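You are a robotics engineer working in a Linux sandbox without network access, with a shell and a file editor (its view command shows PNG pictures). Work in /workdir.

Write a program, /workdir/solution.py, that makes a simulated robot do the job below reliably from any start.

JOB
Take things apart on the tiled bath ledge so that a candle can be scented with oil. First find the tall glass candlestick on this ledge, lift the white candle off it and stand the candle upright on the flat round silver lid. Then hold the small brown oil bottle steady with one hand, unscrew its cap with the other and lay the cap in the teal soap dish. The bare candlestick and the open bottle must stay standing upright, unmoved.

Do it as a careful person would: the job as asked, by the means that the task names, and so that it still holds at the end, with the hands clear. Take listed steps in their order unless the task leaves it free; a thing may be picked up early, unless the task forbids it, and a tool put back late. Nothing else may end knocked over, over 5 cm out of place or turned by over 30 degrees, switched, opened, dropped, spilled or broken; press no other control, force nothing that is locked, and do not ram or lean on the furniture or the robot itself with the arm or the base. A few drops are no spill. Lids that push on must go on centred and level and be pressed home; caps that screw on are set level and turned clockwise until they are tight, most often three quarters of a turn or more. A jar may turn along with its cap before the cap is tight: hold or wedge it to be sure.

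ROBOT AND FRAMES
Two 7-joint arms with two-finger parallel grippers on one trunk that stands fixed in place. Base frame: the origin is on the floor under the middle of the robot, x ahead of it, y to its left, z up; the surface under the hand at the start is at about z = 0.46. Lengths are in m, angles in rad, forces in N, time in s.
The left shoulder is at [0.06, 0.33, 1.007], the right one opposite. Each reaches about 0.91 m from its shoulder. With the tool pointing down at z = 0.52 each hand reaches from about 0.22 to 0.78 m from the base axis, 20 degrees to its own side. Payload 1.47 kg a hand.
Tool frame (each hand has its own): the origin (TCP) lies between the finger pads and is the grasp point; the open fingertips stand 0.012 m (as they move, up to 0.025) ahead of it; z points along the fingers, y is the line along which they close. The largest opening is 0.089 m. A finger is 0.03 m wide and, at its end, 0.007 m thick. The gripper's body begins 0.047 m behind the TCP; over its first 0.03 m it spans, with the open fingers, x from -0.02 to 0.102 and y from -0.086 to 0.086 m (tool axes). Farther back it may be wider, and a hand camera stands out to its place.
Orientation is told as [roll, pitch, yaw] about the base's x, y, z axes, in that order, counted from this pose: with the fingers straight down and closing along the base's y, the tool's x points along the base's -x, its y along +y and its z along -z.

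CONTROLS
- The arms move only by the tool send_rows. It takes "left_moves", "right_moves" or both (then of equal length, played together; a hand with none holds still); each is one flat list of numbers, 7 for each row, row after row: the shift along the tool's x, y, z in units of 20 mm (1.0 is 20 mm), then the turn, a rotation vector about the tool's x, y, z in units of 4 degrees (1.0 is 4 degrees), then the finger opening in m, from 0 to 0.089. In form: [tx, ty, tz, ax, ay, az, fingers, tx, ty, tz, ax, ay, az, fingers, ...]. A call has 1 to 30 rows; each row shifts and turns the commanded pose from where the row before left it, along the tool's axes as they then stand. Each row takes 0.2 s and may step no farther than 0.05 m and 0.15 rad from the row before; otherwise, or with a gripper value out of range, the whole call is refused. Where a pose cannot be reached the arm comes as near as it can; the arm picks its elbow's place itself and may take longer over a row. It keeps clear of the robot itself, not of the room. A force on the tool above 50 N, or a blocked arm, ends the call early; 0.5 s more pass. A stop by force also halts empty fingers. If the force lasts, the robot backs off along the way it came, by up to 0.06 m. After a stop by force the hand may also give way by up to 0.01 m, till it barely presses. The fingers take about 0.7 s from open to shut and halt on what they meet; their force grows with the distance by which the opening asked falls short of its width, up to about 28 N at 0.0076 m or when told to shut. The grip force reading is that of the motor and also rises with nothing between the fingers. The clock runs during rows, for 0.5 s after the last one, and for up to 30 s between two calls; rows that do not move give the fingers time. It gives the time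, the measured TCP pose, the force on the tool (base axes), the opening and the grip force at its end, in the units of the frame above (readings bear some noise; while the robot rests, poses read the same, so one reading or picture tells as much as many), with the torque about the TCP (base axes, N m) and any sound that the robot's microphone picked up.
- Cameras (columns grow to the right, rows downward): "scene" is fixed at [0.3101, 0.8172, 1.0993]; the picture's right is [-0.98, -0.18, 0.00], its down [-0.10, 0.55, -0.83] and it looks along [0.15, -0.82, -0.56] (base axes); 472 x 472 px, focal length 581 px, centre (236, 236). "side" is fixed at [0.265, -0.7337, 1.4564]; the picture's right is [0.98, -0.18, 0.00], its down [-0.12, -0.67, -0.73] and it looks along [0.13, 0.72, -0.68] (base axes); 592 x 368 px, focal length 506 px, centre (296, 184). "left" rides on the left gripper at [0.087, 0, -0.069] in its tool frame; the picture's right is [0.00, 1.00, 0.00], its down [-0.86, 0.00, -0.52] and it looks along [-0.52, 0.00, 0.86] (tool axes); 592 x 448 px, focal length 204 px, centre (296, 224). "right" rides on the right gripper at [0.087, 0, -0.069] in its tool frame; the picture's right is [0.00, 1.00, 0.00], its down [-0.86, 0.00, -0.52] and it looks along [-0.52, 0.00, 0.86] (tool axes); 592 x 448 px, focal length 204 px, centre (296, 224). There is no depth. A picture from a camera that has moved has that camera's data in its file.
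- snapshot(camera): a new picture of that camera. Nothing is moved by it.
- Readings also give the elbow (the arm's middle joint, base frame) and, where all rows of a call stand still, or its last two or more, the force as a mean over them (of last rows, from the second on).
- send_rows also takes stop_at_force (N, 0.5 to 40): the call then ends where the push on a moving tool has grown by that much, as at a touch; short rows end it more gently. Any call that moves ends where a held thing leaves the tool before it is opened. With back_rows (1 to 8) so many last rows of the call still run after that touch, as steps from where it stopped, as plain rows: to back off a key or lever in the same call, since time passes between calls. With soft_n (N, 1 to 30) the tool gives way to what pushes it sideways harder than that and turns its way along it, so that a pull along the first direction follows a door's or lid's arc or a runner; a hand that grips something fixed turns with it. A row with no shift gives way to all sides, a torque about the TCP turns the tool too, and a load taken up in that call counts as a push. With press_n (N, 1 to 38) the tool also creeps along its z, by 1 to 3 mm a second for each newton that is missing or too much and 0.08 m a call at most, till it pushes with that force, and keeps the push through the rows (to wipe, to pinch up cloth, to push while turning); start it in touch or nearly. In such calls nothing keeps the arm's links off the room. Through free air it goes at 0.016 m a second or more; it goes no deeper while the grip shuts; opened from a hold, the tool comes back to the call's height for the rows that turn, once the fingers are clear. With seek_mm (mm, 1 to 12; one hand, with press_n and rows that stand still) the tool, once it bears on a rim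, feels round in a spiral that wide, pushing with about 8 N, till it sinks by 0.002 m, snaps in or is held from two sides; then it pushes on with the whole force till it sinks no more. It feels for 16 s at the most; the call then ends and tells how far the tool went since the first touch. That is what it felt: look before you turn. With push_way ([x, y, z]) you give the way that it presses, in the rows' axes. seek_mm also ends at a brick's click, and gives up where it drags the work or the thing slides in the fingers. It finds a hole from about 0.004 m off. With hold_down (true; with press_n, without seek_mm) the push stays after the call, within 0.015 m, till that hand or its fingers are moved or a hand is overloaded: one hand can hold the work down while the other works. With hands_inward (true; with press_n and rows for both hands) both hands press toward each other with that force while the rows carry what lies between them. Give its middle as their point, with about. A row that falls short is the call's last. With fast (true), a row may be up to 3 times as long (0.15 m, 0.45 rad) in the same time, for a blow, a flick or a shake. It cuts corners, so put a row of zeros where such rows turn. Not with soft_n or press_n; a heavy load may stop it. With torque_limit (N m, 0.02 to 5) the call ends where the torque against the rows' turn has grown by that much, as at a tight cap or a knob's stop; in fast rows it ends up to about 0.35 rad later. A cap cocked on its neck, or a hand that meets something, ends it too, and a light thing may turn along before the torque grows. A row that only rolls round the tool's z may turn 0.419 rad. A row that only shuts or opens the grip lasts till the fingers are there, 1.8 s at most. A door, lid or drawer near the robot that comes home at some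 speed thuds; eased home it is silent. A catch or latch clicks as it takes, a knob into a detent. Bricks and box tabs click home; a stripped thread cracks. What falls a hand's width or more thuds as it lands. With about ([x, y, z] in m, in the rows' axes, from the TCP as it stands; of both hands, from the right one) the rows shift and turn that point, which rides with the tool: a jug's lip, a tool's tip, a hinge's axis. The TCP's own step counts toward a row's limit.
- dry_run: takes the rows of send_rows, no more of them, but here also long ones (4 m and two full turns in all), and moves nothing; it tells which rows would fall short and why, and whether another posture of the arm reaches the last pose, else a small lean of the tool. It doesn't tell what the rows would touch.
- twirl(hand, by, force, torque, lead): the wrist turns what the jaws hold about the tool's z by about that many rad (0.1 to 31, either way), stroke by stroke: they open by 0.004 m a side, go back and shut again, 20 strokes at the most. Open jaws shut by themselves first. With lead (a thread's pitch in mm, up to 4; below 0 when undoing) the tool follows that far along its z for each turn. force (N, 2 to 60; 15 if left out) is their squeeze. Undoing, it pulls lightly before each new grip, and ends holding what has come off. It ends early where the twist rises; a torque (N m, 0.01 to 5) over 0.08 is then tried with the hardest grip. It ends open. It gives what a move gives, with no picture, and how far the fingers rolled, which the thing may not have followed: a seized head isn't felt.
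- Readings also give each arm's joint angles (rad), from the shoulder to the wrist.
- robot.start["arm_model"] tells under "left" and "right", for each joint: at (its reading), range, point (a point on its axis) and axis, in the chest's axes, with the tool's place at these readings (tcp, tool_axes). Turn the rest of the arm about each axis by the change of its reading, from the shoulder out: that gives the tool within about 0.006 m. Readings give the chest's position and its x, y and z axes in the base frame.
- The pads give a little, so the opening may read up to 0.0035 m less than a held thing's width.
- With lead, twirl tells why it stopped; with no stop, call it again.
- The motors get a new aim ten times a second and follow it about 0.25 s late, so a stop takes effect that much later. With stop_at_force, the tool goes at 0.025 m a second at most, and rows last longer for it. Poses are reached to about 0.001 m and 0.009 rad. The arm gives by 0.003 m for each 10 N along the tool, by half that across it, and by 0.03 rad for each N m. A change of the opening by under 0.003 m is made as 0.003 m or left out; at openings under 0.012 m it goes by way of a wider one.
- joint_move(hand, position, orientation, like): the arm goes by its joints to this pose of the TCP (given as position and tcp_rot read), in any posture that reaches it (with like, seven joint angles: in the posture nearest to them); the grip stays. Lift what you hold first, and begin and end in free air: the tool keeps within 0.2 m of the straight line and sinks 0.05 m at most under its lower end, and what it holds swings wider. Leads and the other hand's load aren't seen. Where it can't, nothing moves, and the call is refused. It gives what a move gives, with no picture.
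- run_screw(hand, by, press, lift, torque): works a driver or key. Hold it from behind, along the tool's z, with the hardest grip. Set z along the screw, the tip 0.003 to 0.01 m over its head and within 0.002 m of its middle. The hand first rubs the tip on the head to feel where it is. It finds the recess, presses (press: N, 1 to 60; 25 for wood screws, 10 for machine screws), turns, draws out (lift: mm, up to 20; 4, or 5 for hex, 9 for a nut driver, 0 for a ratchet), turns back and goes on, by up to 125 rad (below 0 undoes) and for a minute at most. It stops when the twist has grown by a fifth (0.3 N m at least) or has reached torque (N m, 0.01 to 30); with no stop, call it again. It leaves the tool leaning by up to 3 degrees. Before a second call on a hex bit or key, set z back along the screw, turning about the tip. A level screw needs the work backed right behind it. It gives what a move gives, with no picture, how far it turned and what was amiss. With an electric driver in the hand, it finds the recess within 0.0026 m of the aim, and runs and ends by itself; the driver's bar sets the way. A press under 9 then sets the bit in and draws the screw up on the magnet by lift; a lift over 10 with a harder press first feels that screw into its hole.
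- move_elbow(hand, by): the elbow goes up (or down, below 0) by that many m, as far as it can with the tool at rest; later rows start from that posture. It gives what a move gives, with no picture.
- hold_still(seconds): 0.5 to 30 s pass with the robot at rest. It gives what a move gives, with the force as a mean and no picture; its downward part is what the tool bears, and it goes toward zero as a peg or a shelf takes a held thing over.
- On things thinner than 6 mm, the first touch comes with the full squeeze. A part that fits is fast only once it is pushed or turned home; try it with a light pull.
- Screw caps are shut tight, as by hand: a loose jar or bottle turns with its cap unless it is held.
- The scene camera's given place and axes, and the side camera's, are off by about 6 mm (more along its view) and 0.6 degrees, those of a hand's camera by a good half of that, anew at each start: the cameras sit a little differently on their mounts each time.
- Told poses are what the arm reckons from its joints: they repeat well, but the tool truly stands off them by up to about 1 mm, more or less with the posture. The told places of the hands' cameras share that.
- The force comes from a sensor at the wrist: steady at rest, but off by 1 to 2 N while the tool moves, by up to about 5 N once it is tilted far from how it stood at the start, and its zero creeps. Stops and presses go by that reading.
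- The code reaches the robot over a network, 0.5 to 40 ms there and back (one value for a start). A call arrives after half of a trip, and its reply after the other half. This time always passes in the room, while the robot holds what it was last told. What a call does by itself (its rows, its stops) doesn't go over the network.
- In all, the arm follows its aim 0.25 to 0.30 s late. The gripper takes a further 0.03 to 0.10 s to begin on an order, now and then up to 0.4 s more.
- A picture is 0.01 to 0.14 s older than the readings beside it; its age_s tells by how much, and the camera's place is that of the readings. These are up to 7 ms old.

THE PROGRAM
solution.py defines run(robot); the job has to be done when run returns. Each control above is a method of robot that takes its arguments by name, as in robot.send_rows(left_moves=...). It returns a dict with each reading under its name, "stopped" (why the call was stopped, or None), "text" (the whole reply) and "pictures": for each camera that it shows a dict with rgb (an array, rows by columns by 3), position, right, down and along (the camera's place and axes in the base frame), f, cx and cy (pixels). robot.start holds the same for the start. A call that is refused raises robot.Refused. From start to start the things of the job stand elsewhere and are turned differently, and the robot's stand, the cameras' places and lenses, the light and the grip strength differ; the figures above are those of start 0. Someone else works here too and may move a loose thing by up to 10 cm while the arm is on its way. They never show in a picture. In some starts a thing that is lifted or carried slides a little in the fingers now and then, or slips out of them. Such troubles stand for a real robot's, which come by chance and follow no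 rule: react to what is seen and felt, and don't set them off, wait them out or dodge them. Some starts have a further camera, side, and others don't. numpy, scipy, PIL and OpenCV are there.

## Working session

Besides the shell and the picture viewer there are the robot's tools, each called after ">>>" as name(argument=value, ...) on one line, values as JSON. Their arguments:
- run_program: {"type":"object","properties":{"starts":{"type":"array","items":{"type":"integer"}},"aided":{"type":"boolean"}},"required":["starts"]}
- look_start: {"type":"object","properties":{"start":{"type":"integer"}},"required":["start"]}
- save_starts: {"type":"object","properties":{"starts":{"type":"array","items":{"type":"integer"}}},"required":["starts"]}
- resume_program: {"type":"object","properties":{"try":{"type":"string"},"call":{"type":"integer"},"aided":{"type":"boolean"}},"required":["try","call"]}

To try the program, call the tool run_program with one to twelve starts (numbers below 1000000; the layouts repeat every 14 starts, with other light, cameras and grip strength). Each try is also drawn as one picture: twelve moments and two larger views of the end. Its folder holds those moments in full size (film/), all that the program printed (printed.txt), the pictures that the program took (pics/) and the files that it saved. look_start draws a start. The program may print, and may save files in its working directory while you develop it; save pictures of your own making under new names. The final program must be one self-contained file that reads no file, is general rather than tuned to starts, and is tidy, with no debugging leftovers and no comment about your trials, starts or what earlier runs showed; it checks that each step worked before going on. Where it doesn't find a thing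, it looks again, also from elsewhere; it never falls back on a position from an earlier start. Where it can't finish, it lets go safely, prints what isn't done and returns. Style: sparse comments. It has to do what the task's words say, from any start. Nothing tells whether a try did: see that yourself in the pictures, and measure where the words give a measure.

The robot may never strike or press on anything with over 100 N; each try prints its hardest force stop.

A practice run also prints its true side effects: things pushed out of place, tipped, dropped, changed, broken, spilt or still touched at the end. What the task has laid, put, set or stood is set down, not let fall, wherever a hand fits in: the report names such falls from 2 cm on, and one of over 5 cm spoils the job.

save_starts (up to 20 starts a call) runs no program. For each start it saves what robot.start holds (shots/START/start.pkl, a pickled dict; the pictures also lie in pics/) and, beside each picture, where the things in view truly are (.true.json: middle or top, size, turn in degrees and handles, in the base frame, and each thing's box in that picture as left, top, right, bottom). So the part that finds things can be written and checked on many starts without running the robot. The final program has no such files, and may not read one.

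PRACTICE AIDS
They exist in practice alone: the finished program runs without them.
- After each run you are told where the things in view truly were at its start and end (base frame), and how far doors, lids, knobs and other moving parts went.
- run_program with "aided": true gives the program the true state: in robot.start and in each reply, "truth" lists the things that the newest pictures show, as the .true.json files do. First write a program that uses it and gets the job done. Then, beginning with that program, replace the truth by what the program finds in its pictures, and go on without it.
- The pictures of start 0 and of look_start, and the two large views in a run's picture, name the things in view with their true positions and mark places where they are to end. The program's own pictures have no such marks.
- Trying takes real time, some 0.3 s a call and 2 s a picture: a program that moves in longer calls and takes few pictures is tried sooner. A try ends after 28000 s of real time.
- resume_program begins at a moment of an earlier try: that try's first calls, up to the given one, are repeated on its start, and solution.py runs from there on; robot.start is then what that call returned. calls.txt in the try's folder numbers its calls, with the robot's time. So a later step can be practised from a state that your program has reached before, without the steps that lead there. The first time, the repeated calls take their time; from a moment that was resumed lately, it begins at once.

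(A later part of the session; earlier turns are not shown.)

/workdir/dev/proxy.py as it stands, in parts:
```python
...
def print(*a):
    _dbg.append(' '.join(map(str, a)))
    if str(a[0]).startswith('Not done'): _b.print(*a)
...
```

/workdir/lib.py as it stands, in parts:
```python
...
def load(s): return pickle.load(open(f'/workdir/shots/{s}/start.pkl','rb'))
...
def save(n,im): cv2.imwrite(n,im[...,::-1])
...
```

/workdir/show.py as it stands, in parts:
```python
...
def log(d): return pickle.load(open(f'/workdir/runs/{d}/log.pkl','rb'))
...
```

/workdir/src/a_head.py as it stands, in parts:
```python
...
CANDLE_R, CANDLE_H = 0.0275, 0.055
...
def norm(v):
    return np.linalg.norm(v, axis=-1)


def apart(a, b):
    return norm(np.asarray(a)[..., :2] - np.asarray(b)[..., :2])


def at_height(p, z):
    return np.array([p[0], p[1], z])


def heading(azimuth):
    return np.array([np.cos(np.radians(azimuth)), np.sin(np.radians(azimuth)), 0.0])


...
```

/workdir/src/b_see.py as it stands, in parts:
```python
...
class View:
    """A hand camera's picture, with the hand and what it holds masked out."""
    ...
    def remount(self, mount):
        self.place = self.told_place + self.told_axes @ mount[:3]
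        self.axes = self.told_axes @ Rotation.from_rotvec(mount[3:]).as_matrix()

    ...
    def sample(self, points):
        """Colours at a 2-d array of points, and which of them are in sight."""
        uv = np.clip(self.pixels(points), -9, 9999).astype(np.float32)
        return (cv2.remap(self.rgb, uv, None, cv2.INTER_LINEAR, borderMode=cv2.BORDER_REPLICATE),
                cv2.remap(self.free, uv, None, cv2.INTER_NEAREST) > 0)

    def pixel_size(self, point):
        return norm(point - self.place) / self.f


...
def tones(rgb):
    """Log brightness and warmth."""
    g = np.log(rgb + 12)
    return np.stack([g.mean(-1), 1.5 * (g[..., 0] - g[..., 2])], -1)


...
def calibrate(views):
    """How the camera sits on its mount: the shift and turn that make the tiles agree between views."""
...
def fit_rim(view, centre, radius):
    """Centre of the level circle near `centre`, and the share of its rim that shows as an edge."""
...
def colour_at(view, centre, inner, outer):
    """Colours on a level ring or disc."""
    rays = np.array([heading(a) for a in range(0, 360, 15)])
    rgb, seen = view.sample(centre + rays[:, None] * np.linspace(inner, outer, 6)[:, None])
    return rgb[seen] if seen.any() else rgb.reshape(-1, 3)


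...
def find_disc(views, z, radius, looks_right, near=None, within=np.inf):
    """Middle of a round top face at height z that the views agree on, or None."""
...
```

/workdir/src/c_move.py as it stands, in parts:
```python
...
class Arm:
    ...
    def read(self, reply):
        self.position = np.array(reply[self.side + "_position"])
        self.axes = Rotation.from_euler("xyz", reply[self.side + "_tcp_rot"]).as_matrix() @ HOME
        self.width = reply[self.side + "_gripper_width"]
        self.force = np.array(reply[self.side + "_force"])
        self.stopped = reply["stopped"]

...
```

>>> run_program(starts=[17,19,20,23,25,26], aided=true)

```text
start 17: the program ran to its end; ended at 95 s after 101 calls; force stops 0; side effects: none; picture: runs/011_start17/film.png
truly, at the start (base frame, m): pillar candle middle [0.518, -0.034, 0.666], turned -146.0 degrees; candle lid middle [0.693, 0.156, 0.466], turned -45.0 degrees; oil dropper bottle middle [0.544, 0.106, 0.5], turned -45.0 degrees; soap on dish top [0.636, 0.292, 0.47], turned 153.0 degrees; tall glass candlestick middle [0.518, -0.034, 0.548], turned -146.0 degrees; silk rose middle [0.724, -0.023, 0.559], turned -45.0 degrees; leaf sprig middle [0.776, 0.013, 0.57], turned -45.0 degrees; lid middle [0.544, 0.106, 0.534], turned -45.0 degrees; silk rose middle [0.798, -0.073, 0.553], turned -45.0 degrees; silk rose middle [0.812, 0.039, 0.56], turned -45.0 degrees; lid middle [0.728, -0.445, 0.848], turned -125.0 degrees
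truly, at the end (base frame, m): pillar candle middle [0.692, 0.154, 0.503], turned -137.0 degrees; candle lid middle [0.693, 0.156, 0.466], turned -45.0 degrees; oil dropper bottle middle [0.544, 0.106, 0.5], turned -45.0 degrees; soap on dish top [0.636, 0.292, 0.47], turned 153.0 degrees; tall glass candlestick middle [0.518, -0.034, 0.548], turned -146.0 degrees; lid middle [0.544, 0.106, 0.534], turned -45.0 degrees; soap dish middle [0.636, 0.292, 0.472], turned 153.0 degrees; leaf sprig middle [0.776, 0.013, 0.57], turned -45.0 degrees; silk rose middle [0.724, -0.023, 0.559], turned -45.0 degrees; silk rose middle [0.845, 0.098, 0.551], turned -45.0 degrees; silk rose middle [0.812, 0.039, 0.56], turned -45.0 degrees; leaf sprig middle [0.875, 0.122, 0.563], turned -45.0 degrees; silk rose middle [0.897, 0.159, 0.548], turned -45.0 degrees; silk rose middle [0.915, 0.128, 0.549], turned -45.0 degrees
truly, parts that move: first table drawer slides from 0 (shut) to 340 (open) mm: 0 at the start, 0 to 0 on the way, 0 at the end
Not done: found no clear way to the bottle

start 19: the program ran to its end; ended at 220 s after 176 calls; force stops 0; side effects: none; picture: runs/011_start19/film.png
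truly, at the start (base frame, m): pillar candle middle [0.619, 0.048, 0.666], turned -173.0 degrees; candle lid middle [0.693, 0.156, 0.466], turned -45.0 degrees; oil dropper bottle middle [0.544, 0.106, 0.5], turned -45.0 degrees; soap on dish top [0.473, 0.222, 0.47], turned -133.0 degrees; tall glass candlestick middle [0.619, 0.048, 0.548], turned -173.0 degrees; silk rose middle [0.724, -0.023, 0.559], turned -45.0 degrees; leaf sprig middle [0.776, 0.013, 0.57], turned -45.0 degrees; silk rose middle [0.798, -0.073, 0.553], turned -45.0 degrees; clay mask jar middle [0.728, -0.445, 0.825], turned -125.0 degrees; lid middle [0.728, -0.445, 0.848], turned -125.0 degrees; lid middle [0.544, 0.106, 0.534], turned -45.0 degrees; first table drawer middle [0.51, -0.485, 0.682], slid to 0.0 (shut 0.0, open 0.34); silk rose middle [0.812, 0.039, 0.56], turned -45.0 degrees; silk rose middle [0.845, 0.098, 0.551], turned -45.0 degrees
truly, at the end (base frame, m): pillar candle middle [0.693, 0.156, 0.503], turned 161.0 degrees; candle lid middle [0.693, 0.156, 0.466], turned -45.0 degrees; oil dropper bottle middle [0.544, 0.106, 0.5], turned -44.0 degrees; soap on dish top [0.473, 0.222, 0.47], turned -133.0 degrees; tall glass candlestick middle [0.619, 0.048, 0.548], turned -173.0 degrees; silk rose middle [0.724, -0.023, 0.559], turned -45.0 degrees; leaf sprig middle [0.776, 0.013, 0.57], turned -45.0 degrees; lid middle [0.472, 0.219, 0.478], turned -111.0 degrees; soap dish middle [0.473, 0.222, 0.472], turned -133.0 degrees; silk rose middle [0.812, 0.039, 0.56], turned -45.0 degrees; silk rose middle [0.798, -0.073, 0.553], turned -45.0 degrees; silk rose middle [0.845, 0.098, 0.551], turned -45.0 degrees; leaf sprig middle [0.875, 0.122, 0.563], turned -45.0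 degrees
truly, parts that move: first table drawer slides from 0 (shut) to 340 (open) mm: 0 at the start, 0 to 0 on the way, 0 at the end

start 20: the program ran to its end; ended at 217 s after 164 calls; force stops 0; side effects: oil/cap is still touched; picture: runs/011_start20/film.png
truly, at the start (base frame, m): pillar candle middle [0.69, -0.198, 0.666], turned 74.0 degrees; candle lid middle [0.728, 0.12, 0.466], turned -45.0 degrees; oil dropper bottle middle [0.58, 0.071, 0.5], turned -45.0 degrees; soap on dish top [0.727, 0.373, 0.47], turned -1.0 degrees; tall glass candlestick middle [0.69, -0.198, 0.548], turned 74.0 degrees; lid middle [0.764, -0.481, 0.848], turned -125.0 degrees; lid middle [0.58, 0.071, 0.534], turned -45.0 degrees; silk rose middle [0.76, -0.059, 0.559], turned -45.0 degrees; clay mask jar middle [0.764, -0.481, 0.825], turned -125.0 degrees; first table drawer middle [0.545, -0.521, 0.682], slid to 0.0 (shut 0.0, open 0.34); soap dish middle [0.727, 0.373, 0.472], turned -1.0 degrees; leaf sprig middle [0.811, -0.022, 0.57], turned -45.0 degrees
truly, at the end (base frame, m): pillar candle middle [0.726, 0.122, 0.503], turned 93.0 degrees; candle lid middle [0.728, 0.12, 0.466], turned -45.0 degrees; oil dropper bottle middle [0.58, 0.069, 0.5], turned -47.0 degrees; soap on dish top [0.727, 0.373, 0.47], turned -1.0 degrees; tall glass candlestick middle [0.69, -0.198, 0.548], turned 74.0 degrees; lid middle [0.687, 0.37, 0.828], turned -150.0 degrees; silk rose middle [0.76, -0.059, 0.559], turned -45.0 degrees; leaf sprig middle [0.811, -0.022, 0.57], turned -45.0 degrees; silk rose middle [0.848, 0.004, 0.56], turned -45.0 degrees; silk rose middle [0.833, -0.108, 0.553], turned -45.0 degrees; silk rose middle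 [0.88, 0.063, 0.551], turned -45.0 degrees; soap dish middle [0.727, 0.373, 0.472], turned -1.0 degrees; leaf sprig middle [0.91, 0.086, 0.563], turned -45.0 degrees; silk rose middle [0.932, 0.124, 0.548], turned -45.0 degrees; jar candle middle [0.897, 0.257, 0.499], turned -44.0 degrees; silk rose middle [0.951, 0.093, 0.549], turned -45.0 degrees
truly, parts that move: first table drawer slides from 0 (shut) to 340 (open) mm: 0 at the start, 0 to 0 on the way, 0 at the end
Not done: could not get the cap over the dish

start 23: the program ran to its end; ended at 225 s after 167 calls; force stops 0; side effects: oil/cap is still touched; picture: runs/011_start23/film.png
truly, at the start (base frame, m): pillar candle middle [0.737, -0.076, 0.666], turned -45.0 degrees; candle lid middle [0.728, 0.191, 0.466], turned -45.0 degrees; oil dropper bottle middle [0.58, 0.142, 0.5], turned -45.0 degrees; soap on dish top [0.505, 0.231, 0.47], turned -27.0 degrees; tall glass candlestick middle [0.737, -0.076, 0.548], turned -45.0 degrees; tablet middle [0.534, -0.703, 0.805], turned -137.0 degrees; stylus middle [0.646, -0.546, 0.805], turned -37.0 degrees; makeup brush middle [0.746, -0.512, 0.816], turned -41.0 degrees; charging stand middle [0.852, -0.739, 0.869], turned -135.0 degrees; first table drawer middle [0.545, -0.45, 0.682], slid to 0.0 (shut 0.0, open 0.34); candle lighter middle [0.38, -0.865, 0.81], turned -45.0 degrees; lid middle [0.764, -0.41, 0.848], turned -125.0 degrees; clay mask jar middle [0.764, -0.41, 0.825], turned -125.0 degrees; candle snuffer middle [0.327, -0.921, 0.824], turned -42.0 degrees; charging stand plug middle [0.876, -0.875, 1.0], turned -135.0 degrees; hairbrush middle [0.959, -0.568, 0.82], turned -42.0 degrees
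truly, at the end (base frame, m): pillar candle middle [0.728, 0.192, 0.503], turned -50.0 degrees; candle lid middle [0.728, 0.191, 0.466], turned -45.0 degrees; oil dropper bottle middle [0.582, 0.14, 0.5], turned -43.0 degrees; soap on dish top [0.505, 0.231, 0.47], turned -27.0 degrees; tall glass candlestick middle [0.737, -0.076, 0.548], turned -45.0 degrees; lid middle [0.505, 0.23, 0.822], turned -164.0 degrees; soap dish middle [0.505, 0.231, 0.472], turned -27.0 degrees; silk rose middle [0.76, 0.012, 0.559], turned -45.0 degrees; leaf sprig middle [0.811, 0.048, 0.57], turned -45.0 degrees; silk rose middle [0.848, 0.075, 0.56], turned -45.0 degrees; silk rose middle [0.833, -0.037, 0.553], turned -45.0 degrees; silk rose middle [0.88, 0.133, 0.551], turned -45.0 degrees; jar candle middle [0.728, 0.403, 0.499], turned 4.0 degrees; leaf sprig middle [0.91, 0.157, 0.563], turned -45.0 degrees; silk rose middle [0.932, 0.195, 0.548], turned -45.0 degrees; silk rose middle [0.951, 0.164, 0.549], turned -45.0 degrees
truly, parts that move: first table drawer slides from 0 (shut) to 340 (open) mm: 0 at the start, 0 to 0 on the way, 0 at the end
Not done: could not get the cap over the dish

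start 25: the program ran to its end; ended at 215 s after 164 calls; force stops 0; side effects: oil/cap is still touched; picture: runs/011_start25/film.png
truly, at the start (base frame, m): pillar candle middle [0.555, -0.054, 0.666], turned -65.0 degrees; candle lid middle [0.728, 0.12, 0.466], turned -45.0 degrees; oil dropper bottle middle [0.58, 0.071, 0.5], turned -45.0 degrees; soap on dish top [0.726, 0.372, 0.47], turned -46.0 degrees; tall glass candlestick middle [0.555, -0.054, 0.548], turned -65.0 degrees; silk rose middle [0.76, -0.059, 0.559], turned -45.0 degrees; lid middle [0.58, 0.071, 0.534], turned -45.0 degrees; leaf sprig middle [0.811, -0.022, 0.57], turned -45.0 degrees; silk rose middle [0.833, -0.108, 0.553], turned -45.0 degrees; first table drawer middle [0.545, -0.521, 0.682], slid to 0.0 (shut 0.0, open 0.34); clay mask jar middle [0.764, -0.481, 0.825], turned -125.0 degrees; silk rose middle [0.848, 0.004, 0.56], turned -45.0 degrees
truly, at the end (base frame, m): pillar candle middle [0.728, 0.121, 0.503], turned -60.0 degrees; candle lid middle [0.728, 0.121, 0.466], turned -45.0 degrees; oil dropper bottle middle [0.58, 0.071, 0.5], turned -45.0 degrees; soap on dish top [0.726, 0.372, 0.47], turned -46.0 degrees; tall glass candlestick middle [0.555, -0.054, 0.548], turned -65.0 degrees; lid middle [0.687, 0.371, 0.823], turned -140.0 degrees; silk rose middle [0.76, -0.059, 0.559], turned -45.0 degrees; leaf sprig middle [0.811, -0.022, 0.57], turned -45.0 degrees; silk rose middle [0.848, 0.004, 0.56], turned -45.0 degrees; silk rose middle [0.833, -0.108, 0.553], turned -45.0 degrees; silk rose middle [0.88, 0.063, 0.551], turned -45.0 degrees; soap dish middle [0.726, 0.372, 0.472], turned -46.0 degrees; leaf sprig middle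 [0.91, 0.086, 0.563], turned -45.0 degrees; silk rose middle [0.932, 0.124, 0.548], turned -45.0 degrees; jar candle middle [0.938, 0.438, 0.499], turned 150.0 degrees; leaf sprig middle [1.018, 0.214, 0.549], turned -45.0 degrees
truly, parts that move: first table drawer slides from 0 (shut) to 340 (open) mm: 0 at the start, 0 to 0 on the way, 0 at the end
Not done: could not get the cap over the dish

start 26: the program ran to its end; ended at 212 s after 164 calls; force stops 0; side effects: oil/cap is still touched; picture: runs/011_start26/film.png
truly, at the start (base frame, m): pillar candle middle [0.702, -0.133, 0.666], turned 15.0 degrees; candle lid middle [0.764, 0.156, 0.466], turned -45.0 degrees; oil dropper bottle middle [0.615, 0.106, 0.5], turned -45.0 degrees; soap on dish top [0.6, 0.253, 0.47], turned -59.0 degrees; tall glass candlestick middle [0.702, -0.133, 0.548], turned 15.0 degrees; first table drawer middle [0.58, -0.485, 0.682], slid to 0.0 (shut 0.0, open 0.34); lid middle [0.799, -0.445, 0.848], turned -125.0 degrees; clay mask jar middle [0.799, -0.445, 0.825], turned -125.0 degrees; lid middle [0.615, 0.106, 0.534], turned -45.0 degrees; soap dish middle [0.6, 0.253, 0.472], turned -59.0 degrees; stylus middle [0.682, -0.582, 0.805], turned -37.0 degrees; silk rose middle [0.795, -0.023, 0.559], turned -45.0 degrees
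truly, at the end (base frame, m): pillar candle middle [0.762, 0.156, 0.503], turned 51.0 degrees; candle lid middle [0.764, 0.156, 0.466], turned -45.0 degrees; oil dropper bottle middle [0.615, 0.106, 0.5], turned -45.0 degrees; soap on dish top [0.6, 0.253, 0.47], turned -59.0 degrees; tall glass candlestick middle [0.701, -0.133, 0.548], turned 15.0 degrees; lid middle [0.6, 0.253, 0.822], turned -155.0 degrees; soap dish middle [0.6, 0.253, 0.472], turned -59.0 degrees; silk rose middle [0.795, -0.023, 0.559], turned -45.0 degrees; leaf sprig middle [0.847, 0.013, 0.57], turned -45.0 degrees; silk rose middle [0.883, 0.039, 0.56], turned -45.0 degrees; silk rose middle [0.869, -0.073, 0.553], turned -45.0 degrees; silk rose middle [0.916, 0.098, 0.551], turned -45.0 degrees; leaf sprig middle [0.946, 0.122, 0.563], turned -45.0 degrees; jar candle middle [0.883, 0.315, 0.499], turned -3.0 degrees; silk rose middle [0.967, 0.159, 0.548], turned -45.0 degrees; silk rose middle [0.986, 0.128, 0.549], turned -45.0 degrees
truly, parts that move: first table drawer slides from 0 (shut) to 340 (open) mm: 0 at the start, 0 to 0 on the way, 0 at the end
Not done: could not get the cap over the dish
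```

```bash
cd /workdir; for s in 17 19 20 23 25 26; do echo "== $s"; cut -c1-130 runs/011_start$s/dbg.txt | sed 's/np.float64//g; s/Pose(position=array//g; s/array//g' | grep -E "^(plan the b|plan the d|pull|dish|teal|touch|search)|None" | awk '/^pull/{gsub(/[][(),]/,""); printf "%s:%s,%s,%s ",$2,$3,$4,$5; next} {print}' | head -9; done; python3 - <<'E'
from show import *
for n,k,o in log('011_start17'):
    if n=='dry_run': print(list(k),o.get('text',o)[:260])
E
```

```text
== 17
still_there candle [ 0.5176 -0.0353  0.69  ] None
search candle [ 0.5176 -0.0353  0.69  ] [ 0.5191 -0.0376  0.69  ]
touch stopped in row 1 [ 0.0004 -0.0003  0.0003] [0.2 0.3 0.5]
== 19
touch stopped in row 1 [ 0.0007 -0.0006  0.0003] [-0.1 -0.5 -0.6]
plan the bottle 0.0028052753528126865 (35, 110, 70, 100)
30:1.5,-2.3,-5.6 60:2.2,-2.4,-5.6 90:2.3,-2.2,-5.7 120:1.9,-2.4,-5.1 150:-0.4,-2.5,-5.7 180:-0.6,-2.4,-5.5 210:-0.4,-2.2,-5.7 240:-0.4,-2.6,-6.2 270:-0.6,-2.5,-5.5 300:-0.5,-0.5,-0.8 plan the dish -0.0001 ([0.4723, 0.2281, 0.5007]), azimuth=95, dip=(110.0))
dish [0.4727 0.2237 0.468 ] (([0.4721, 0.2216, 0.468 ]), (46.9749264716718))
teal 0.8958990536277602
touch stopped in row 1 [-0.0002 -0.0004  0.0004] [0.2 0.1 0.2]
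teal after 0.8163418290854573
== 20
touch stopped in row 1 [ 0.0001 -0.0015  0.0016] [ 0.2  0.  -0.2]
plan the bottle 0.022918972608369472 (25, 90, -5, 55)
60:0.9,-2.2,-4.1 120:2.2,-1.1,-3.0 180:3.4,0.4,-3.6 240:-0.1,-2.3,-4.6 300:0.3,0.1,0.0 plan the dish -0.005 ([0.7248, 0.3738, 0.4986]), azimuth=5, dip=80)
dish [0.727 0.374 0.468] None
plan the dish -0.0 ([0.7248, 0.3718, 0.4986]), azimuth=5, dip=(80.0))
dish [0.727 0.372 0.468] None
plan the dish -0.0 ([0.7249, 0.3722, 0.4986]), azimuth=5, dip=(80.0))
dish [0.7271 0.3724 0.468 ] None
plan the dish -0.0 ([0.7248, 0.3738, 0.4986]), azimuth=5, dip=(80.0))
== 23
touch stopped in row 1 [ 0.001  -0.0007 -0.0004] [-0.3 -0.2  0.2]
plan the bottle 0.018972359325331117 (35, 90, 5, 65)
60:0.9,-0.1,-2.6 120:2.0,-0.1,-2.9 180:1.1,-0.5,-2.6 240:2.2,-0.6,-3.0 300:1.7,-0.1,-0.5 plan the dish -0.0006000000000000001 ([0.5055, 0.2295, 0.496 ]), azimuth=95, dip=(90.0))
dish [0.5055 0.2295 0.468 ] None
plan the dish -0.0018000000000000002 ([0.5058, 0.2297, 0.496 ]), azimuth=95, dip=(90.0))
dish [0.5058 0.2297 0.468 ] None
plan the dish -0.0018000000000000002 ([0.5059, 0.2304, 0.496 ]), azimuth=95, dip=(90.0))
dish [0.5059 0.2304 0.468 ] None
plan the dish -0.0018000000000000002 ([0.506 , 0.2301, 0.496 ]), azimuth=95, dip=(90.0))
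== 25
touch stopped in row 1 [0.0003 0.     0.0006] [-0.4 -0.3  0.4]
plan the bottle 0.017841524899055328 (10, 90, -20, 40)
60:2.3,-1.1,-3.0 120:2.3,0.7,-2.5 180:3.1,1.3,-2.6 240:0.3,-0.8,-3.5 300:0.1,-0.1,-0.3 plan the dish -0.0047 ([0.7229, 0.3744, 0.4986]), azimuth=5, dip=80)
dish [0.7252 0.3746 0.468 ] None
plan the dish -0.0 ([0.7228, 0.3738, 0.4986]), azimuth=5, dip=(80.0))
dish [0.725 0.374 0.468] None
plan the dish -0.0 ([0.7228, 0.3738, 0.4986]), azimuth=5, dip=(80.0))
dish [0.725 0.374 0.468] None
plan the dish -0.0 ([0.7228, 0.3738, 0.4986]), azimuth=5, dip=(80.0))
== 26
touch stopped in row 1 [ 0.0005 -0.0003  0.0001] [ 0.4 -0.8  0.7]
plan the bottle 0.022918972608369472 (25, 90, -5, 55)
60:3.4,0.9,-3.0 120:0.1,-1.2,-3.7 180:2.6,0.0,-3.7 240:2.9,-0.8,-3.9 300:0.7,0.3,-0.1 plan the dish -0.0001 ([0.5993, 0.2538, 0.496 ]), azimuth=50, dip=(90.0))
dish [0.5993 0.2538 0.468 ] None
plan the dish -0.0 ([0.5994, 0.2534, 0.496 ]), azimuth=5, dip=(90.0))
dish [0.5994 0.2534 0.468 ] None
plan the dish -0.0 ([0.5991, 0.2532, 0.496 ]), azimuth=5, dip=(90.0))
dish [0.5991 0.2532 0.468 ] None
plan the dish -0.0 ([0.5992, 0.2533, 0.496 ]), azimuth=5, dip=(90.0))
['left_moves'] every row is in reach
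['left_moves'] every row is in reach
['left_moves'] every row is in reach
['right_moves'] every row is in reach
['left_moves'] left hand would fall short: row 3, 4 (row 3: joint 7 at its end (1 is at the shoulder); short by 0.001 m and 0.384 rad; another posture of the arm reaches the last pose)
['right_moves'] every row is in reach
['left_moves'] left hand would fall short: row 3, 4 (row 3: joint 7 at its end (1 is at the shoulder); short by 0.001 m and 0.297 rad; another posture of the arm reaches the last pose)
['left_moves'] left hand would fall short: row 1, 2, 3, 4 (row 1: joint 7 at its end (1 is at the shoulder); short by 0.033 m and 0.052 rad; another posture of the arm reaches the last pose)
['left_moves'] left hand would fall short: row 1, 2, 3, 4 (row 1: the arm is stretched; short by 0.036 m and 0.052 rad; another posture of the arm reaches the last pose)
['left_moves'] left hand would fall short: row 1, 2, 3, 4 (row 1: joint 7 at its end (1 is at the shoulder); short by 0.034 m and 0.035 rad; another posture of the arm reaches the last pose)
['left_moves'] left hand would fall short: row 1, 2, 3, 4 (row 1: the arm is stretched; short by 0.036 m and 0.07 rad; another posture of the arm reaches the last pose)
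['left_moves'] left hand would fall short: row 1, 2, 3, 4 (row 1: joint 7 at its end (1 is at the shoulder); short by 0.039 m and 0.035 rad; another posture of the arm reaches the last pose)
['left_moves'] left hand would fall short: row 1, 2, 3, 4 (row 1: the arm is stretched; short by 0.037 m and 0.087 rad; another posture of the arm reaches the last pose)
['left_moves'] left hand would fall short: row 1, 2, 3, 4 (row 1: joint 7 at its end (1 is at the shoulder); short by 0.042 m and 0.052 rad; another posture of the arm reaches the last pose)
['right_moves'] every row is in reach
['left_moves'] left hand would fall short: row 3, 4 (row 3: joint 7 at its end (1 is at the shoulder); short by 0.002 m and 0.209 rad; another posture of the arm reaches the last pose)
['left_moves'] left hand would fall short: row 1, 2, 3, 4 (row 1: the arm is stretched; short by 0.036 m and 0.052 rad; another posture of the arm reaches the last pose)
['left_moves'] left hand would fall short: row 1, 2, 3, 4 (row 1: the arm is stretched; short by 0.036 m and 0.07 rad; another posture of the arm reaches the last pose)
['left_moves'] left hand would fall short: row 1, 2, 3, 4 (row 1: joint 7 at its end (1 is at the shoulder); short by 0.033 m and 0.052 rad; another posture of the arm reaches the last pose)
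['right_moves'] every row is in reach
['left_moves'] left hand would fall short: row 3, 4 (row 3: joint 7 at its end (1 is at the shoulder); short by 0.001 m and 0.122 rad; another posture of the arm reaches the last pose)
['left_moves'] left hand would fall short: row 1, 2, 3, 4 (row 1: the arm is stretched; short by 0.037 m and 0.087 rad; another posture of the arm reaches the last pose)
['left_moves'] left hand would fall short: row 1, 2, 3, 4 (row 1: joint 7 at its end (1 is at the shoulder); short by 0.034 m and 0.035 rad; another posture of the arm reaches the last pose)
['left_moves'] left hand would fall short: row 1, 2, 3, 4 (row 1: joint 7 at its end (1 is at the shoulder); short by 0.039 m and 0.035 rad; another posture of the arm reaches the last pose)
['left_moves'] left hand would fall short: row 2, 3, 4, 5 (row 2: the arm is stretched; short by 0.036 m and 0.105 rad; another posture of the arm reaches the last pose)
['left_moves'] left hand would fall short: row 1, 2, 3, 4 (row 1: the arm is stretched; short by 0.036 m and 0.07 rad; another posture of the arm reaches the last pose)
['left_moves'] left hand would fall short: row 1, 2, 3, 4 (row 1: the arm is stretched; short by 0.037 m and 0.087 rad; another posture of the arm reaches the last pose)
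['left_moves'] left hand would fall short: row 1, 2, 3, 4 (row 1: the arm is stretched; short by 0.036 m and 0.052 rad; another posture of the arm reaches the last pose)
['left_moves'] left hand would fall short: row 1, 2, 3, 4 (row 1: joint 7 at its end (1 is at the shoulder); short by 0.033 m and 0.052 rad; another posture of the arm reaches the last pose)
['left_moves'] left hand would fall short: row 2, 3, 4, 5 (row 2: the arm is stretched; short by 0.036 m and 0.105 rad; another posture of the arm reaches the last pose)
['left_moves'] left hand would fall short: row 1, 2, 3, 4 (row 1: joint 7 at its end (1 is at the shoulder); short by 0.034 m and 0.035 rad; another posture of the arm reaches the last pose)
['left_moves'] left hand would fall short: row 2, 3, 4, 5 (row 2: the arm is stretched; short by 0.034 m and 0.105 rad; another posture of the arm reaches the last pose)
```

```bash
cd /workdir; grep -n "candle" runs/011_start17/dbg.txt | cut -c1-150; python3 - <<'E'
from show import *
for d in ('011_start17','011_start25'):
  print(d)
  for i,(n,k,o) in enumerate(log(d)[:82]):
    if n in('send_rows','joint_move') and ('left_moves' in k or k.get('hand')=='left'): print(i,np.round(o['left_position'],2).tolist(),np.round(o['left_joint angles'],1).tolist(),np.round(o['left_elbow'],2).tolist())
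E
python3 show.py "sheet('011_start17',range(19,32),cols=3,scale=.8)"
```

```text
1:plan the candle 0.008748830716243253 Pose(position=array([ 0.5162, -0.04  ,  0.675 ]), azimuth=-40, dip=50)
2:still_there candle [ 0.5162 -0.04    0.69  ] [ 0.5188 -0.0359  0.69  ]
3:still_there candle [ 0.5188 -0.0359  0.69  ] [ 0.5176 -0.0353  0.69  ]
4:still_there candle [ 0.5176 -0.0353  0.69  ] None
5:search candle [ 0.5176 -0.0353  0.69  ] [ 0.5191 -0.0376  0.69  ]
6:plan the candle 0.008748830716243253 Pose(position=array([ 0.5191, -0.0376,  0.675 ]), azimuth=-40, dip=50)
7:still_there candle [ 0.5191 -0.0376  0.69  ] [ 0.5186 -0.0374  0.69  ]
8:still_there candle [ 0.5186 -0.0374  0.69  ] [ 0.5173 -0.0362  0.69  ]
9:still_there candle [ 0.5173 -0.0362  0.69  ] [ 0.5169 -0.0356  0.69  ]
10:candle width 0.0508
15:still_there candle [0.6917 0.1541 0.527 ] [0.6921 0.1517 0.527 ]
011_start17
2 [0.32, 0.23, 0.9] [0.8, -0.7, -0.4, 2.8, -0.3, 1.0, -2.5] [-0.02, 0.44, 1.27]
3 [0.56, 0.2, 0.86] [0.2, 0.3, 0.0, 2.0, -0.0, 0.9, -2.1] [0.19, 0.3, 1.27]
6 [0.6, 0.02, 1.0] [0.3, 0.4, 0.1, 1.4, 0.3, 1.2, -1.4] [0.22, 0.27, 1.25]
9 [0.44, 0.24, 1.0] [0.0, -0.8, 0.3, 2.9, 0.5, 0.4, -0.4] [-0.1, 0.32, 1.26]
12 [0.47, 0.03, 0.94] [-0.8, -0.6, 1.5, 2.4, 0.3, 0.4, 0.7] [-0.02, 0.18, 1.25]
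15 [0.62, 0.12, 0.84] [-2.2, -0.7, 2.4, 1.6, 0.5, 1.0, -0.7] [0.22, 0.18, 1.21]
19 [0.46, 0.01, 0.76] [-1.7, -0.5, 2.5, 2.2, 2.6, 0.3, -2.3] [0.12, 0.15, 1.24]
22 [0.49, -0.01, 0.72] [-1.8, -0.7, 2.6, 2.1, 2.6, 0.3, -2.2] [0.15, 0.12, 1.2]
25 [0.52, -0.04, 0.68] [-1.9, -0.9, 2.6, 1.9, 2.6, 0.3, -2.2] [0.17, 0.09, 1.15]
28 [0.46, 0.01, 0.76] [-1.8, -0.5, 2.5, 2.2, 2.6, 0.3, -2.3] [0.12, 0.16, 1.24]
29 [0.47, 0.03, 0.92] [-1.8, 0.0, 2.4, 2.3, 0.2, 0.5, -0.6] [0.1, 0.3, 1.3]
32 [0.44, -0.0, 0.92] [-1.7, 0.0, 2.5, 2.3, -0.2, 0.5, 0.5] [0.1, 0.3, 1.3]
35 [0.44, -0.04, 0.92] [-1.6, -0.2, 2.5, 2.1, -0.3, 0.7, 1.2] [0.1, 0.24, 1.29]
39 [0.46, 0.01, 0.76] [-1.8, -0.7, 2.3, 2.5, -0.6, -0.7, 0.8] [0.15, 0.13, 1.2]
42 [0.49, -0.01, 0.72] [-1.9, -0.9, 2.4, 2.3, -0.6, -0.8, 0.8] [0.18, 0.1, 1.16]
45 [0.52, -0.04, 0.67] [-2.0, -1.1, 2.5, 2.1, -0.6, -0.7, 0.9] [0.2, 0.09, 1.11]
48 [0.52, -0.04, 0.68] [-2.0, -1.1, 2.5, 2.1, -0.6, -0.7, 0.9] [0.2, 0.09, 1.12]
49 [0.52, -0.04, 0.69] [-2.0, -1.0, 2.5, 2.1, -0.6, -0.7, 0.9] [0.2, 0.1, 1.13]
50 [0.48, -0.0, 0.75] [-1.8, -0.8, 2.3, 2.4, -0.6, -0.7, 0.8] [0.16, 0.12, 1.19]
52 [0.59, 0.21, 0.6] [-2.5, -1.3, 2.5, 2.0, -0.6, -1.0, 0.7] [0.32, 0.19, 1.03]
55 [0.63, 0.19, 0.54] [-2.6, -1.5, 2.5, 1.7, -0.6, -0.9, 0.8] [0.33, 0.2, 0.98]
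58 [0.69, 0.15, 0.54] [-2.7, -1.6, 2.6, 1.3, -0.8, -0.7, 1.0] [0.34, 0.23, 0.96]
59 [0.69, 0.15, 0.53] [-2.7, -1.6, 2.6, 1.2, -0.8, -0.7, 1.0] [0.34, 0.23, 0.95]
60 [0.69, 0.15, 0.51] [-2.7, -1.7, 2.6, 1.2, -0.8, -0.7, 1.0] [0.34, 0.24, 0.94]
61 [0.69, 0.15, 0.51] [-2.7, -1.7, 2.6, 1.2, -0.8, -0.7, 1.0] [0.33, 0.24, 0.94]
62 [0.64, 0.18, 0.58] [-2.5, -1.4, 2.5, 1.7, -0.7, -0.9, 0.9] [0.32, 0.19, 1.01]
67 [0.52, 0.34, 0.82] [-2.4, -1.0, 1.9, 1.7, -2.1, -1.2, 2.0] [0.29, 0.2, 1.15]
70 [0.52, 0.26, 0.74] [-2.3, -1.2, 2.0, 1.7, -2.0, -1.1, 2.4] [0.28, 0.16, 1.1]
011_start25
2 [0.56, 0.35, 0.9] [0.7, 0.3, -0.8, 2.0, 0.2, 1.0, 3.0] [0.17, 0.29, 1.28]
3 [0.56, 0.2, 0.86] [0.2, 0.3, 0.1, 2.0, -0.0, 0.9, -2.1] [0.19, 0.3, 1.27]
6 [0.6, 0.02, 1.0] [0.3, 0.4, 0.1, 1.4, 0.3, 1.2, -1.4] [0.22, 0.27, 1.25]
9 [0.44, 0.24, 1.0] [0.0, -0.7, 0.3, 2.9, 0.5, 0.4, -0.4] [-0.1, 0.32, 1.26]
12 [0.47, 0.03, 0.94] [-0.8, -0.6, 1.5, 2.4, 0.3, 0.4, 0.6] [-0.02, 0.18, 1.25]
15 [0.62, 0.12, 0.84] [-2.2, -0.7, 2.4, 1.6, 0.5, 1.0, -0.7] [0.22, 0.18, 1.21]
19 [0.5, -0.01, 0.76] [-1.8, -0.6, 2.6, 2.1, 2.4, 0.2, -2.1] [0.14, 0.14, 1.22]
22 [0.53, -0.03, 0.72] [-1.9, -0.8, 2.6, 1.9, 2.4, 0.3, -2.1] [0.16, 0.11, 1.18]
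25 [0.56, -0.05, 0.68] [-2.0, -1.0, 2.6, 1.7, 2.4, 0.3, -2.0] [0.18, 0.09, 1.13]
28 [0.56, -0.05, 0.68] [-1.9, -1.0, 2.6, 1.7, 2.4, 0.3, -2.0] [0.18, 0.09, 1.13]
29 [0.56, -0.05, 0.69] [-1.9, -0.9, 2.6, 1.8, 2.4, 0.3, -2.0] [0.18, 0.09, 1.14]
30 [0.52, -0.02, 0.75] [-1.9, -0.7, 2.6, 2.0, 2.4, 0.3, -2.1] [0.15, 0.13, 1.21]
32 [0.63, 0.19, 0.6] [-2.4, -1.1, 2.6, 1.8, 2.4, 0.7, -2.3] [0.28, 0.15, 1.09]
35 [0.66, 0.17, 0.54] [-2.4, -1.3, 2.6, 1.6, 2.4, 0.6, -2.2] [0.3, 0.16, 1.03]
38 [0.73, 0.12, 0.54] [-2.5, -1.5, 2.6, 1.2, 2.2, 0.5, -1.9] [0.31, 0.17, 0.98]
39 [0.73, 0.12, 0.53] [-2.5, -1.6, 2.6, 1.1, 2.2, 0.5, -1.8] [0.31, 0.17, 0.96]
40 [0.73, 0.12, 0.51] [-2.5, -1.6, 2.6, 1.0, 2.2, 0.5, -1.8] [0.31, 0.18, 0.95]
41 [0.73, 0.12, 0.51] [-2.5, -1.6, 2.6, 1.0, 2.2, 0.5, -1.9] [0.31, 0.18, 0.95]
42 [0.68, 0.15, 0.58] [-2.4, -1.3, 2.6, 1.6, 2.3, 0.6, -2.1] [0.29, 0.15, 1.05]
47 [0.52, 0.34, 0.82] [-2.0, -0.6, 1.9, 2.2, 0.8, 0.9, -0.9] [0.17, 0.18, 1.24]
50 [0.55, 0.23, 0.74] [-2.0, -0.9, 2.1, 2.0, 1.0, 0.9, -0.5] [0.2, 0.13, 1.18]
56 [0.61, 0.1, 0.68] [-2.0, -1.2, 2.2, 1.6, 1.1, 1.0, 0.3] [0.23, 0.1, 1.09]
61 [0.58, 0.07, 0.6] [-2.1, -1.2, 2.4, 1.6, 1.1, 0.8, -0.5] [0.23, 0.09, 1.06]
64 [0.58, 0.07, 0.55] [-2.1, -1.4, 2.5, 1.5, 1.1, 0.7, -0.5] [0.24, 0.1, 1.03]
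65 [0.58, 0.07, 0.55] [-2.1, -1.4, 2.5, 1.5, 1.1, 0.7, -0.5] [0.24, 0.1, 1.03]
66 [0.58, 0.07, 0.55] [-2.1, -1.4, 2.5, 1.5, 1.1, 0.7, -0.5] [0.24, 0.1, 1.03]
67 [0.58, 0.07, 0.55] [-2.1, -1.4, 2.4, 1.5, 1.2, 0.8, 0.5] [0.23, 0.09, 1.02]
68 [0.58, 0.07, 0.55] [-2.1, -1.4, 2.4, 1.5, 1.2, 0.8, 0.5] [0.23, 0.09, 1.02]
70 [0.58, 0.07, 0.56] [-2.1, -1.4, 2.4, 1.5, 1.2, 0.8, 0.5] [0.23, 0.09, 1.02]
72 [0.58, 0.07, 0.55] [-2.1, -1.4, 2.4, 1.5, 1.2, 0.8, 0.5] [0.23, 0.09, 1.02]
73 [0.58, 0.07, 0.55] [-2.1, -1.4, 2.4, 1.5, 1.2, 0.8, 0.5] [0.23, 0.09, 1.02]
74 [0.58, 0.07, 0.55] [-2.1, -1.3, 2.5, 1.5, 1.1, 0.7, -0.5] [0.24, 0.09, 1.03]
75 [0.58, 0.07, 0.55] [-2.1, -1.4, 2.5, 1.5, 1.1, 0.7, -0.5] [0.24, 0.09, 1.03]
76 [0.58, 0.07, 0.55] [-2.1, -1.4, 2.4, 1.5, 1.2, 0.8, 0.5] [0.23, 0.09, 1.02]
77 [0.58, 0.07, 0.55] [-2.1, -1.4, 2.4, 1.5, 1.2, 0.8, 0.5] [0.23, 0.09, 1.02]
79 [0.58, 0.07, 0.56] [-2.1, -1.4, 2.4, 1.5, 1.2, 0.8, 0.5] [0.23, 0.08, 1.02]
81 [0.58, 0.07, 0.55] [-2.1, -1.4, 2.4, 1.5, 1.2, 0.8, 0.5] [0.23, 0.09, 1.02]
```

View /workdir/o.png

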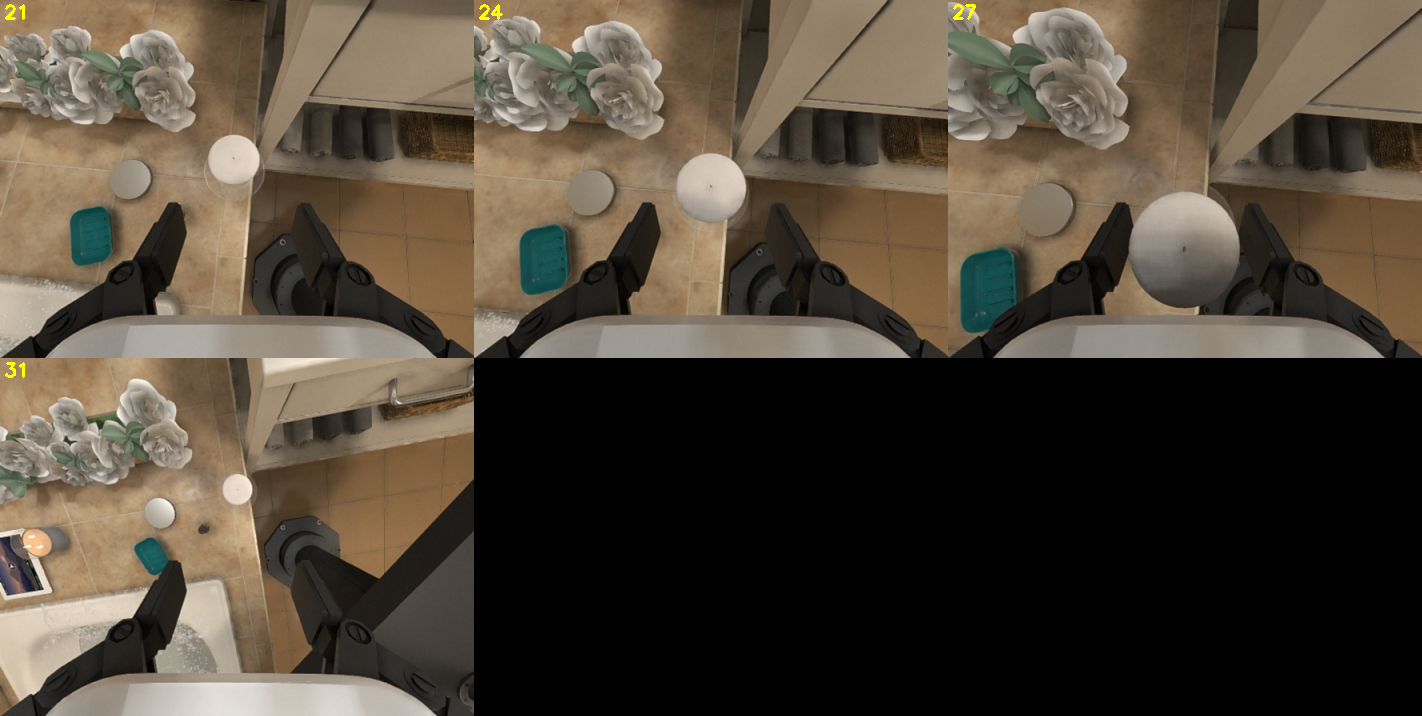

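```bash
cd /workdir; cat > t_lib.py <<'E'
import glob,time,pickle,os
from show import log
exec(''.join(open(f).read() for f in sorted(glob.glob('/workdir/src/*.py'))))
np.set_printoptions(precision=4,suppress=True,linewidth=200)
def truth_of(o,name,zmax=.76):
    for t in o.get('truth') or []:
        c=np.array(t.get('centre',t.get('top',[0,0,9])))
        if t['name']==name and c[2]<zmax: return c
def views(d):
    "list of (index, View, reading, snapshot reply)"
    L=log(d); out=[]; last=None
    for i,(n,k,o) in enumerate(L):
        if 'left_position' in o: last=o
        if n=='snapshot' and k['camera']=='left': out.append((i,View(o['pictures']['left'],last['left_gripper_width'],np.zeros(6)),last,o))
    f=f'/workdir/runs/{d}/mount.npy'
    if not os.path.exists(f): np.save(f,calibrate([v[1] for v in out[:5]]))
    m=np.load(f)
    for v in out: v[1].remount(m)
    return out
def runs(*pats): return [os.path.basename(p) for pat in pats for p in sorted(glob.glob('/workdir/runs/'+pat))]
E
cat > t1.py <<'E'
from t_lib import *
for d in runs('009*','010*','011*'):
    row=[]
    for i,v,r,o in views(d)[5:]:
        c=truth_of(o,'pillar candle')
        if c is None or r['left_gripper_width']<.07 or abs(c[2]-.666)>.002 or norm(c-r['left_position'])>.13: continue
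        c=at_height(c,.69)
        f,share=fit_rim(v,c,CANDLE_R)
        # free radius
        best_r=max(((fit_rim(v,at_height(c,z),CANDLE_R)[1],z) for z in np.arange(.68,.701,.002)))
        col=np.median(colour_at(v,c,.3*CANDLE_R,.8*CANDLE_R),0)
        row.append(f"{np.round((f-c)[:2]*1e3,1).tolist()} s{share:.2f} z{best_r[1]:.3f} {col.max():.0f} {'ok' if find_disc([v],.69,CANDLE_R,looks_like_candle,c,.012) is not None else 'NO'}")
    print(d,' | '.join(row[:3]))
E
python3 t1.py
```

```text
009_start7 [1.4, -2.1] s0.98 z0.684 213 ok | [0.8, -1.3] s0.92 z0.686 187 ok | [0.2, 0.7] s0.98 z0.690 165 ok
010_start0 [1.7, 0.2] s0.97 z0.686 179 ok | [1.3, 0.8] s1.00 z0.690 161 ok | [-1.0, 2.5] s0.71 z0.690 112 ok
010_start1 [-1.6, -2.7] s0.93 z0.694 170 ok | [-1.7, -2.2] s0.98 z0.700 188 ok | [-1.3, -0.4] s0.79 z0.690 162 ok
010_start2 [0.9, -3.4] s0.98 z0.690 181 ok | [1.4, -2.2] s1.00 z0.700 192 ok | [1.0, -0.5] s0.90 z0.690 130 ok
010_start3 [0.9, 0.2] s0.93 z0.682 215 ok | [0.0, 0.3] s0.95 z0.686 196 ok | [-1.4, 1.6] s1.00 z0.690 147 ok
010_start4 [3.2, -4.0] s0.98 z0.692 210 ok | [2.6, -2.9] s0.98 z0.692 228 ok | [1.7, -0.5] s0.95 z0.690 185 ok
010_start5 [2.1, -2.4] s1.00 z0.694 217 ok | [1.7, -1.7] s1.00 z0.700 223 ok | [0.1, -0.3] s0.76 z0.688 176 ok
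010_start6 [0.6, -6.8] s0.67 z0.700 171 ok | [-0.1, -5.9] s0.98 z0.692 179 ok | [-0.8, -3.4] s0.98 z0.690 132 ok
010_start8 [1.4, -0.2] s1.00 z0.700 240 ok | [1.2, 0.4] s0.95 z0.686 198 ok | [0.7, 2.7] s0.96 z0.690 163 ok
011_start17 [0.8, -1.9] s0.98 z0.696 219 ok | [-0.4, -1.3] s1.00 z0.700 208 ok | [-2.4, 0.7] s0.00 z0.692 145 ok
011_start19 [2.0, -0.1] s0.98 z0.686 215 ok | [1.2, 0.1] s1.00 z0.700 222 ok | [-0.1, 1.3] s0.90 z0.688 196 ok
011_start20 [2.4, -4.5] s1.00 z0.692 161 ok | [2.0, -3.2] s1.00 z0.690 149 ok | [0.0, 0.0] s0.00 z0.692 117 ok
011_start23 [2.6, -4.2] s0.98 z0.688 241 ok | [2.1, -3.1] s0.98 z0.688 231 ok | [1.1, -0.9] s0.69 z0.690 211 NO
011_start25 [1.1, -0.9] s1.00 z0.694 240 ok | [0.4, -0.5] s1.00 z0.700 224 ok | [-1.0, 0.8] s1.00 z0.692 168 ok
011_start26 [-0.2, -3.8] s0.97 z0.686 172 ok | [-0.6, -2.8] s1.00 z0.690 173 ok | [-1.6, -1.0] s0.90 z0.688 137 ok
```

```bash
cd /workdir; cat > t1.py <<'E'
from t_lib import *
def rim(view,centre,radius,band=.004):
    rays=np.array([heading(a) for a in range(0,360,5)]); pixel=view.pixel_size(centre)
    for _ in range(3):
        radii=radius+np.linspace(-1.5,1.5,49)*band
        rgb,seen=view.sample(centre+rays[:,None]*radii[:,None])
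        profile=cv2.GaussianBlur(tones(rgb),(0,0),sigmaX=max(1.0,8*pixel/band),sigmaY=.5)
        slope=norm(np.gradient(profile,radii,axis=1))[:,5:-5]; b=slope.argmax(1); ok=seen[:,24]&(b>0)&(b<slope.shape[1]-1)
        P=(centre+rays*radii[5+b][:,None])[ok]
        fit=least_squares(lambda c:apart(P,c)-c[2],[*centre[:2],radius],loss='cauchy',f_scale=.0004).x
        centre=at_height(fit,centre[2]); radius=fit[2]
    return fit
for d in runs('009*','010*','011*'):
    V=[]
    for i,v,r,o in views(d)[5:]:
        c=truth_of(o,'pillar candle')
        if c is None or r['left_gripper_width']<.07 or abs(c[2]-.666)>.002 or norm(c-r['left_position'])>.13: continue
        V.append(v); c0=c
    res=[]
    for z in np.arange(.686,.704,.001):
        F=np.array([rim(v,at_height(c0,z),.027) for v in V[:3]]); res.append((F.std(0).sum(),z,F))
    s,z,F=min(res,key=lambda r:r[0]); F7=res[11][2]
    print(d,round(z,3),round(s*1e3,2),((F.mean(0)-[*c0[:2],0])*1e3).round(1),'at .697:',((F7-[*c0[:2],0])*1e3).round(1).tolist())
E
python3 t1.py
```

```text
009_start7 0.696 0.18 [ 0.6 -0.6 27.4] at .697: [[0.5, -0.4, 27.2], [0.4, -0.5, 27.2], [0.8, -0.8, 27.2]]
010_start0 0.696 0.35 [ 1.   0.8 27.3] at .697: [[0.8, 0.8, 27.2], [1.3, 0.7, 27.0], [1.3, 0.7, 26.9]]
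010_start1 0.694 0.37 [-1.4 -0.9 27.4] at .697: [[-0.7, 0.3, 26.9], [-1.3, -0.1, 26.8], [-1.6, -1.0, 26.4]]
010_start2 0.695 0.46 [ 1.1 -0.8 27.4] at .697: [[1.1, 0.0, 27.2], [1.4, -0.1, 26.9], [0.7, -0.8, 26.7]]
010_start3 0.695 0.29 [-0.1  0.6 27.3] at .697: [[-0.3, 1.0, 27.0], [-0.4, 0.6, 26.9], [0.2, 0.1, 26.7]]
010_start4 0.696 0.44 [ 2.2  0.1 27.4] at .697: [[2.5, 0.8, 27.2], [2.1, 0.5, 27.1], [1.9, 0.3, 27.1]]
010_start5 0.695 0.24 [ 0.8 -1.2 27.4] at .697: [[0.1, -0.8, 27.1], [0.6, -1.1, 27.0], [1.2, -1.3, 26.7]]
010_start6 0.696 0.43 [-1.3 -2.5 27.2] at .697: [[-1.3, -1.7, 27.1], [-1.7, -2.2, 27.0], [-1.5, -2.3, 26.8]]
010_start8 0.696 0.32 [ 1.4 -0.  27.2] at .697: [[1.3, 0.0, 27.2], [1.4, -0.2, 27.0], [1.7, -0.4, 26.7]]
011_start17 0.698 0.14 [-1.1 -0.6 27.2] at .697: [[-0.9, -0.7, 27.4], [-1.0, -0.8, 27.3], [-1.2, -0.5, 27.4]]
011_start19 0.695 0.34 [ 0.4  0.9 27.1] at .697: [[-0.1, 1.6, 26.9], [0.1, 0.9, 26.6], [0.6, 0.7, 26.4]]
011_start20 0.696 0.27 [ 1.  -0.1 27.2] at .697: [[0.5, 0.6, 27.1], [0.8, 0.4, 26.9], [1.2, 0.0, 26.8]]
011_start23 0.695 0.54 [ 1.3 -1.9 27.6] at .697: [[0.7, -1.5, 27.4], [0.9, -1.6, 27.1], [1.4, -1.5, 26.8]]
011_start25 0.695 0.24 [-0.1 -0.1 27.3] at .697: [[-0.5, 0.2, 27.0], [-0.2, -0.2, 26.8], [0.1, -0.4, 26.7]]
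011_start26 0.695 0.29 [-1.6 -1.  27.5] at .697: [[-2.1, -0.0, 27.2], [-1.9, -0.4, 27.0], [-1.9, -0.9, 26.7]]
```

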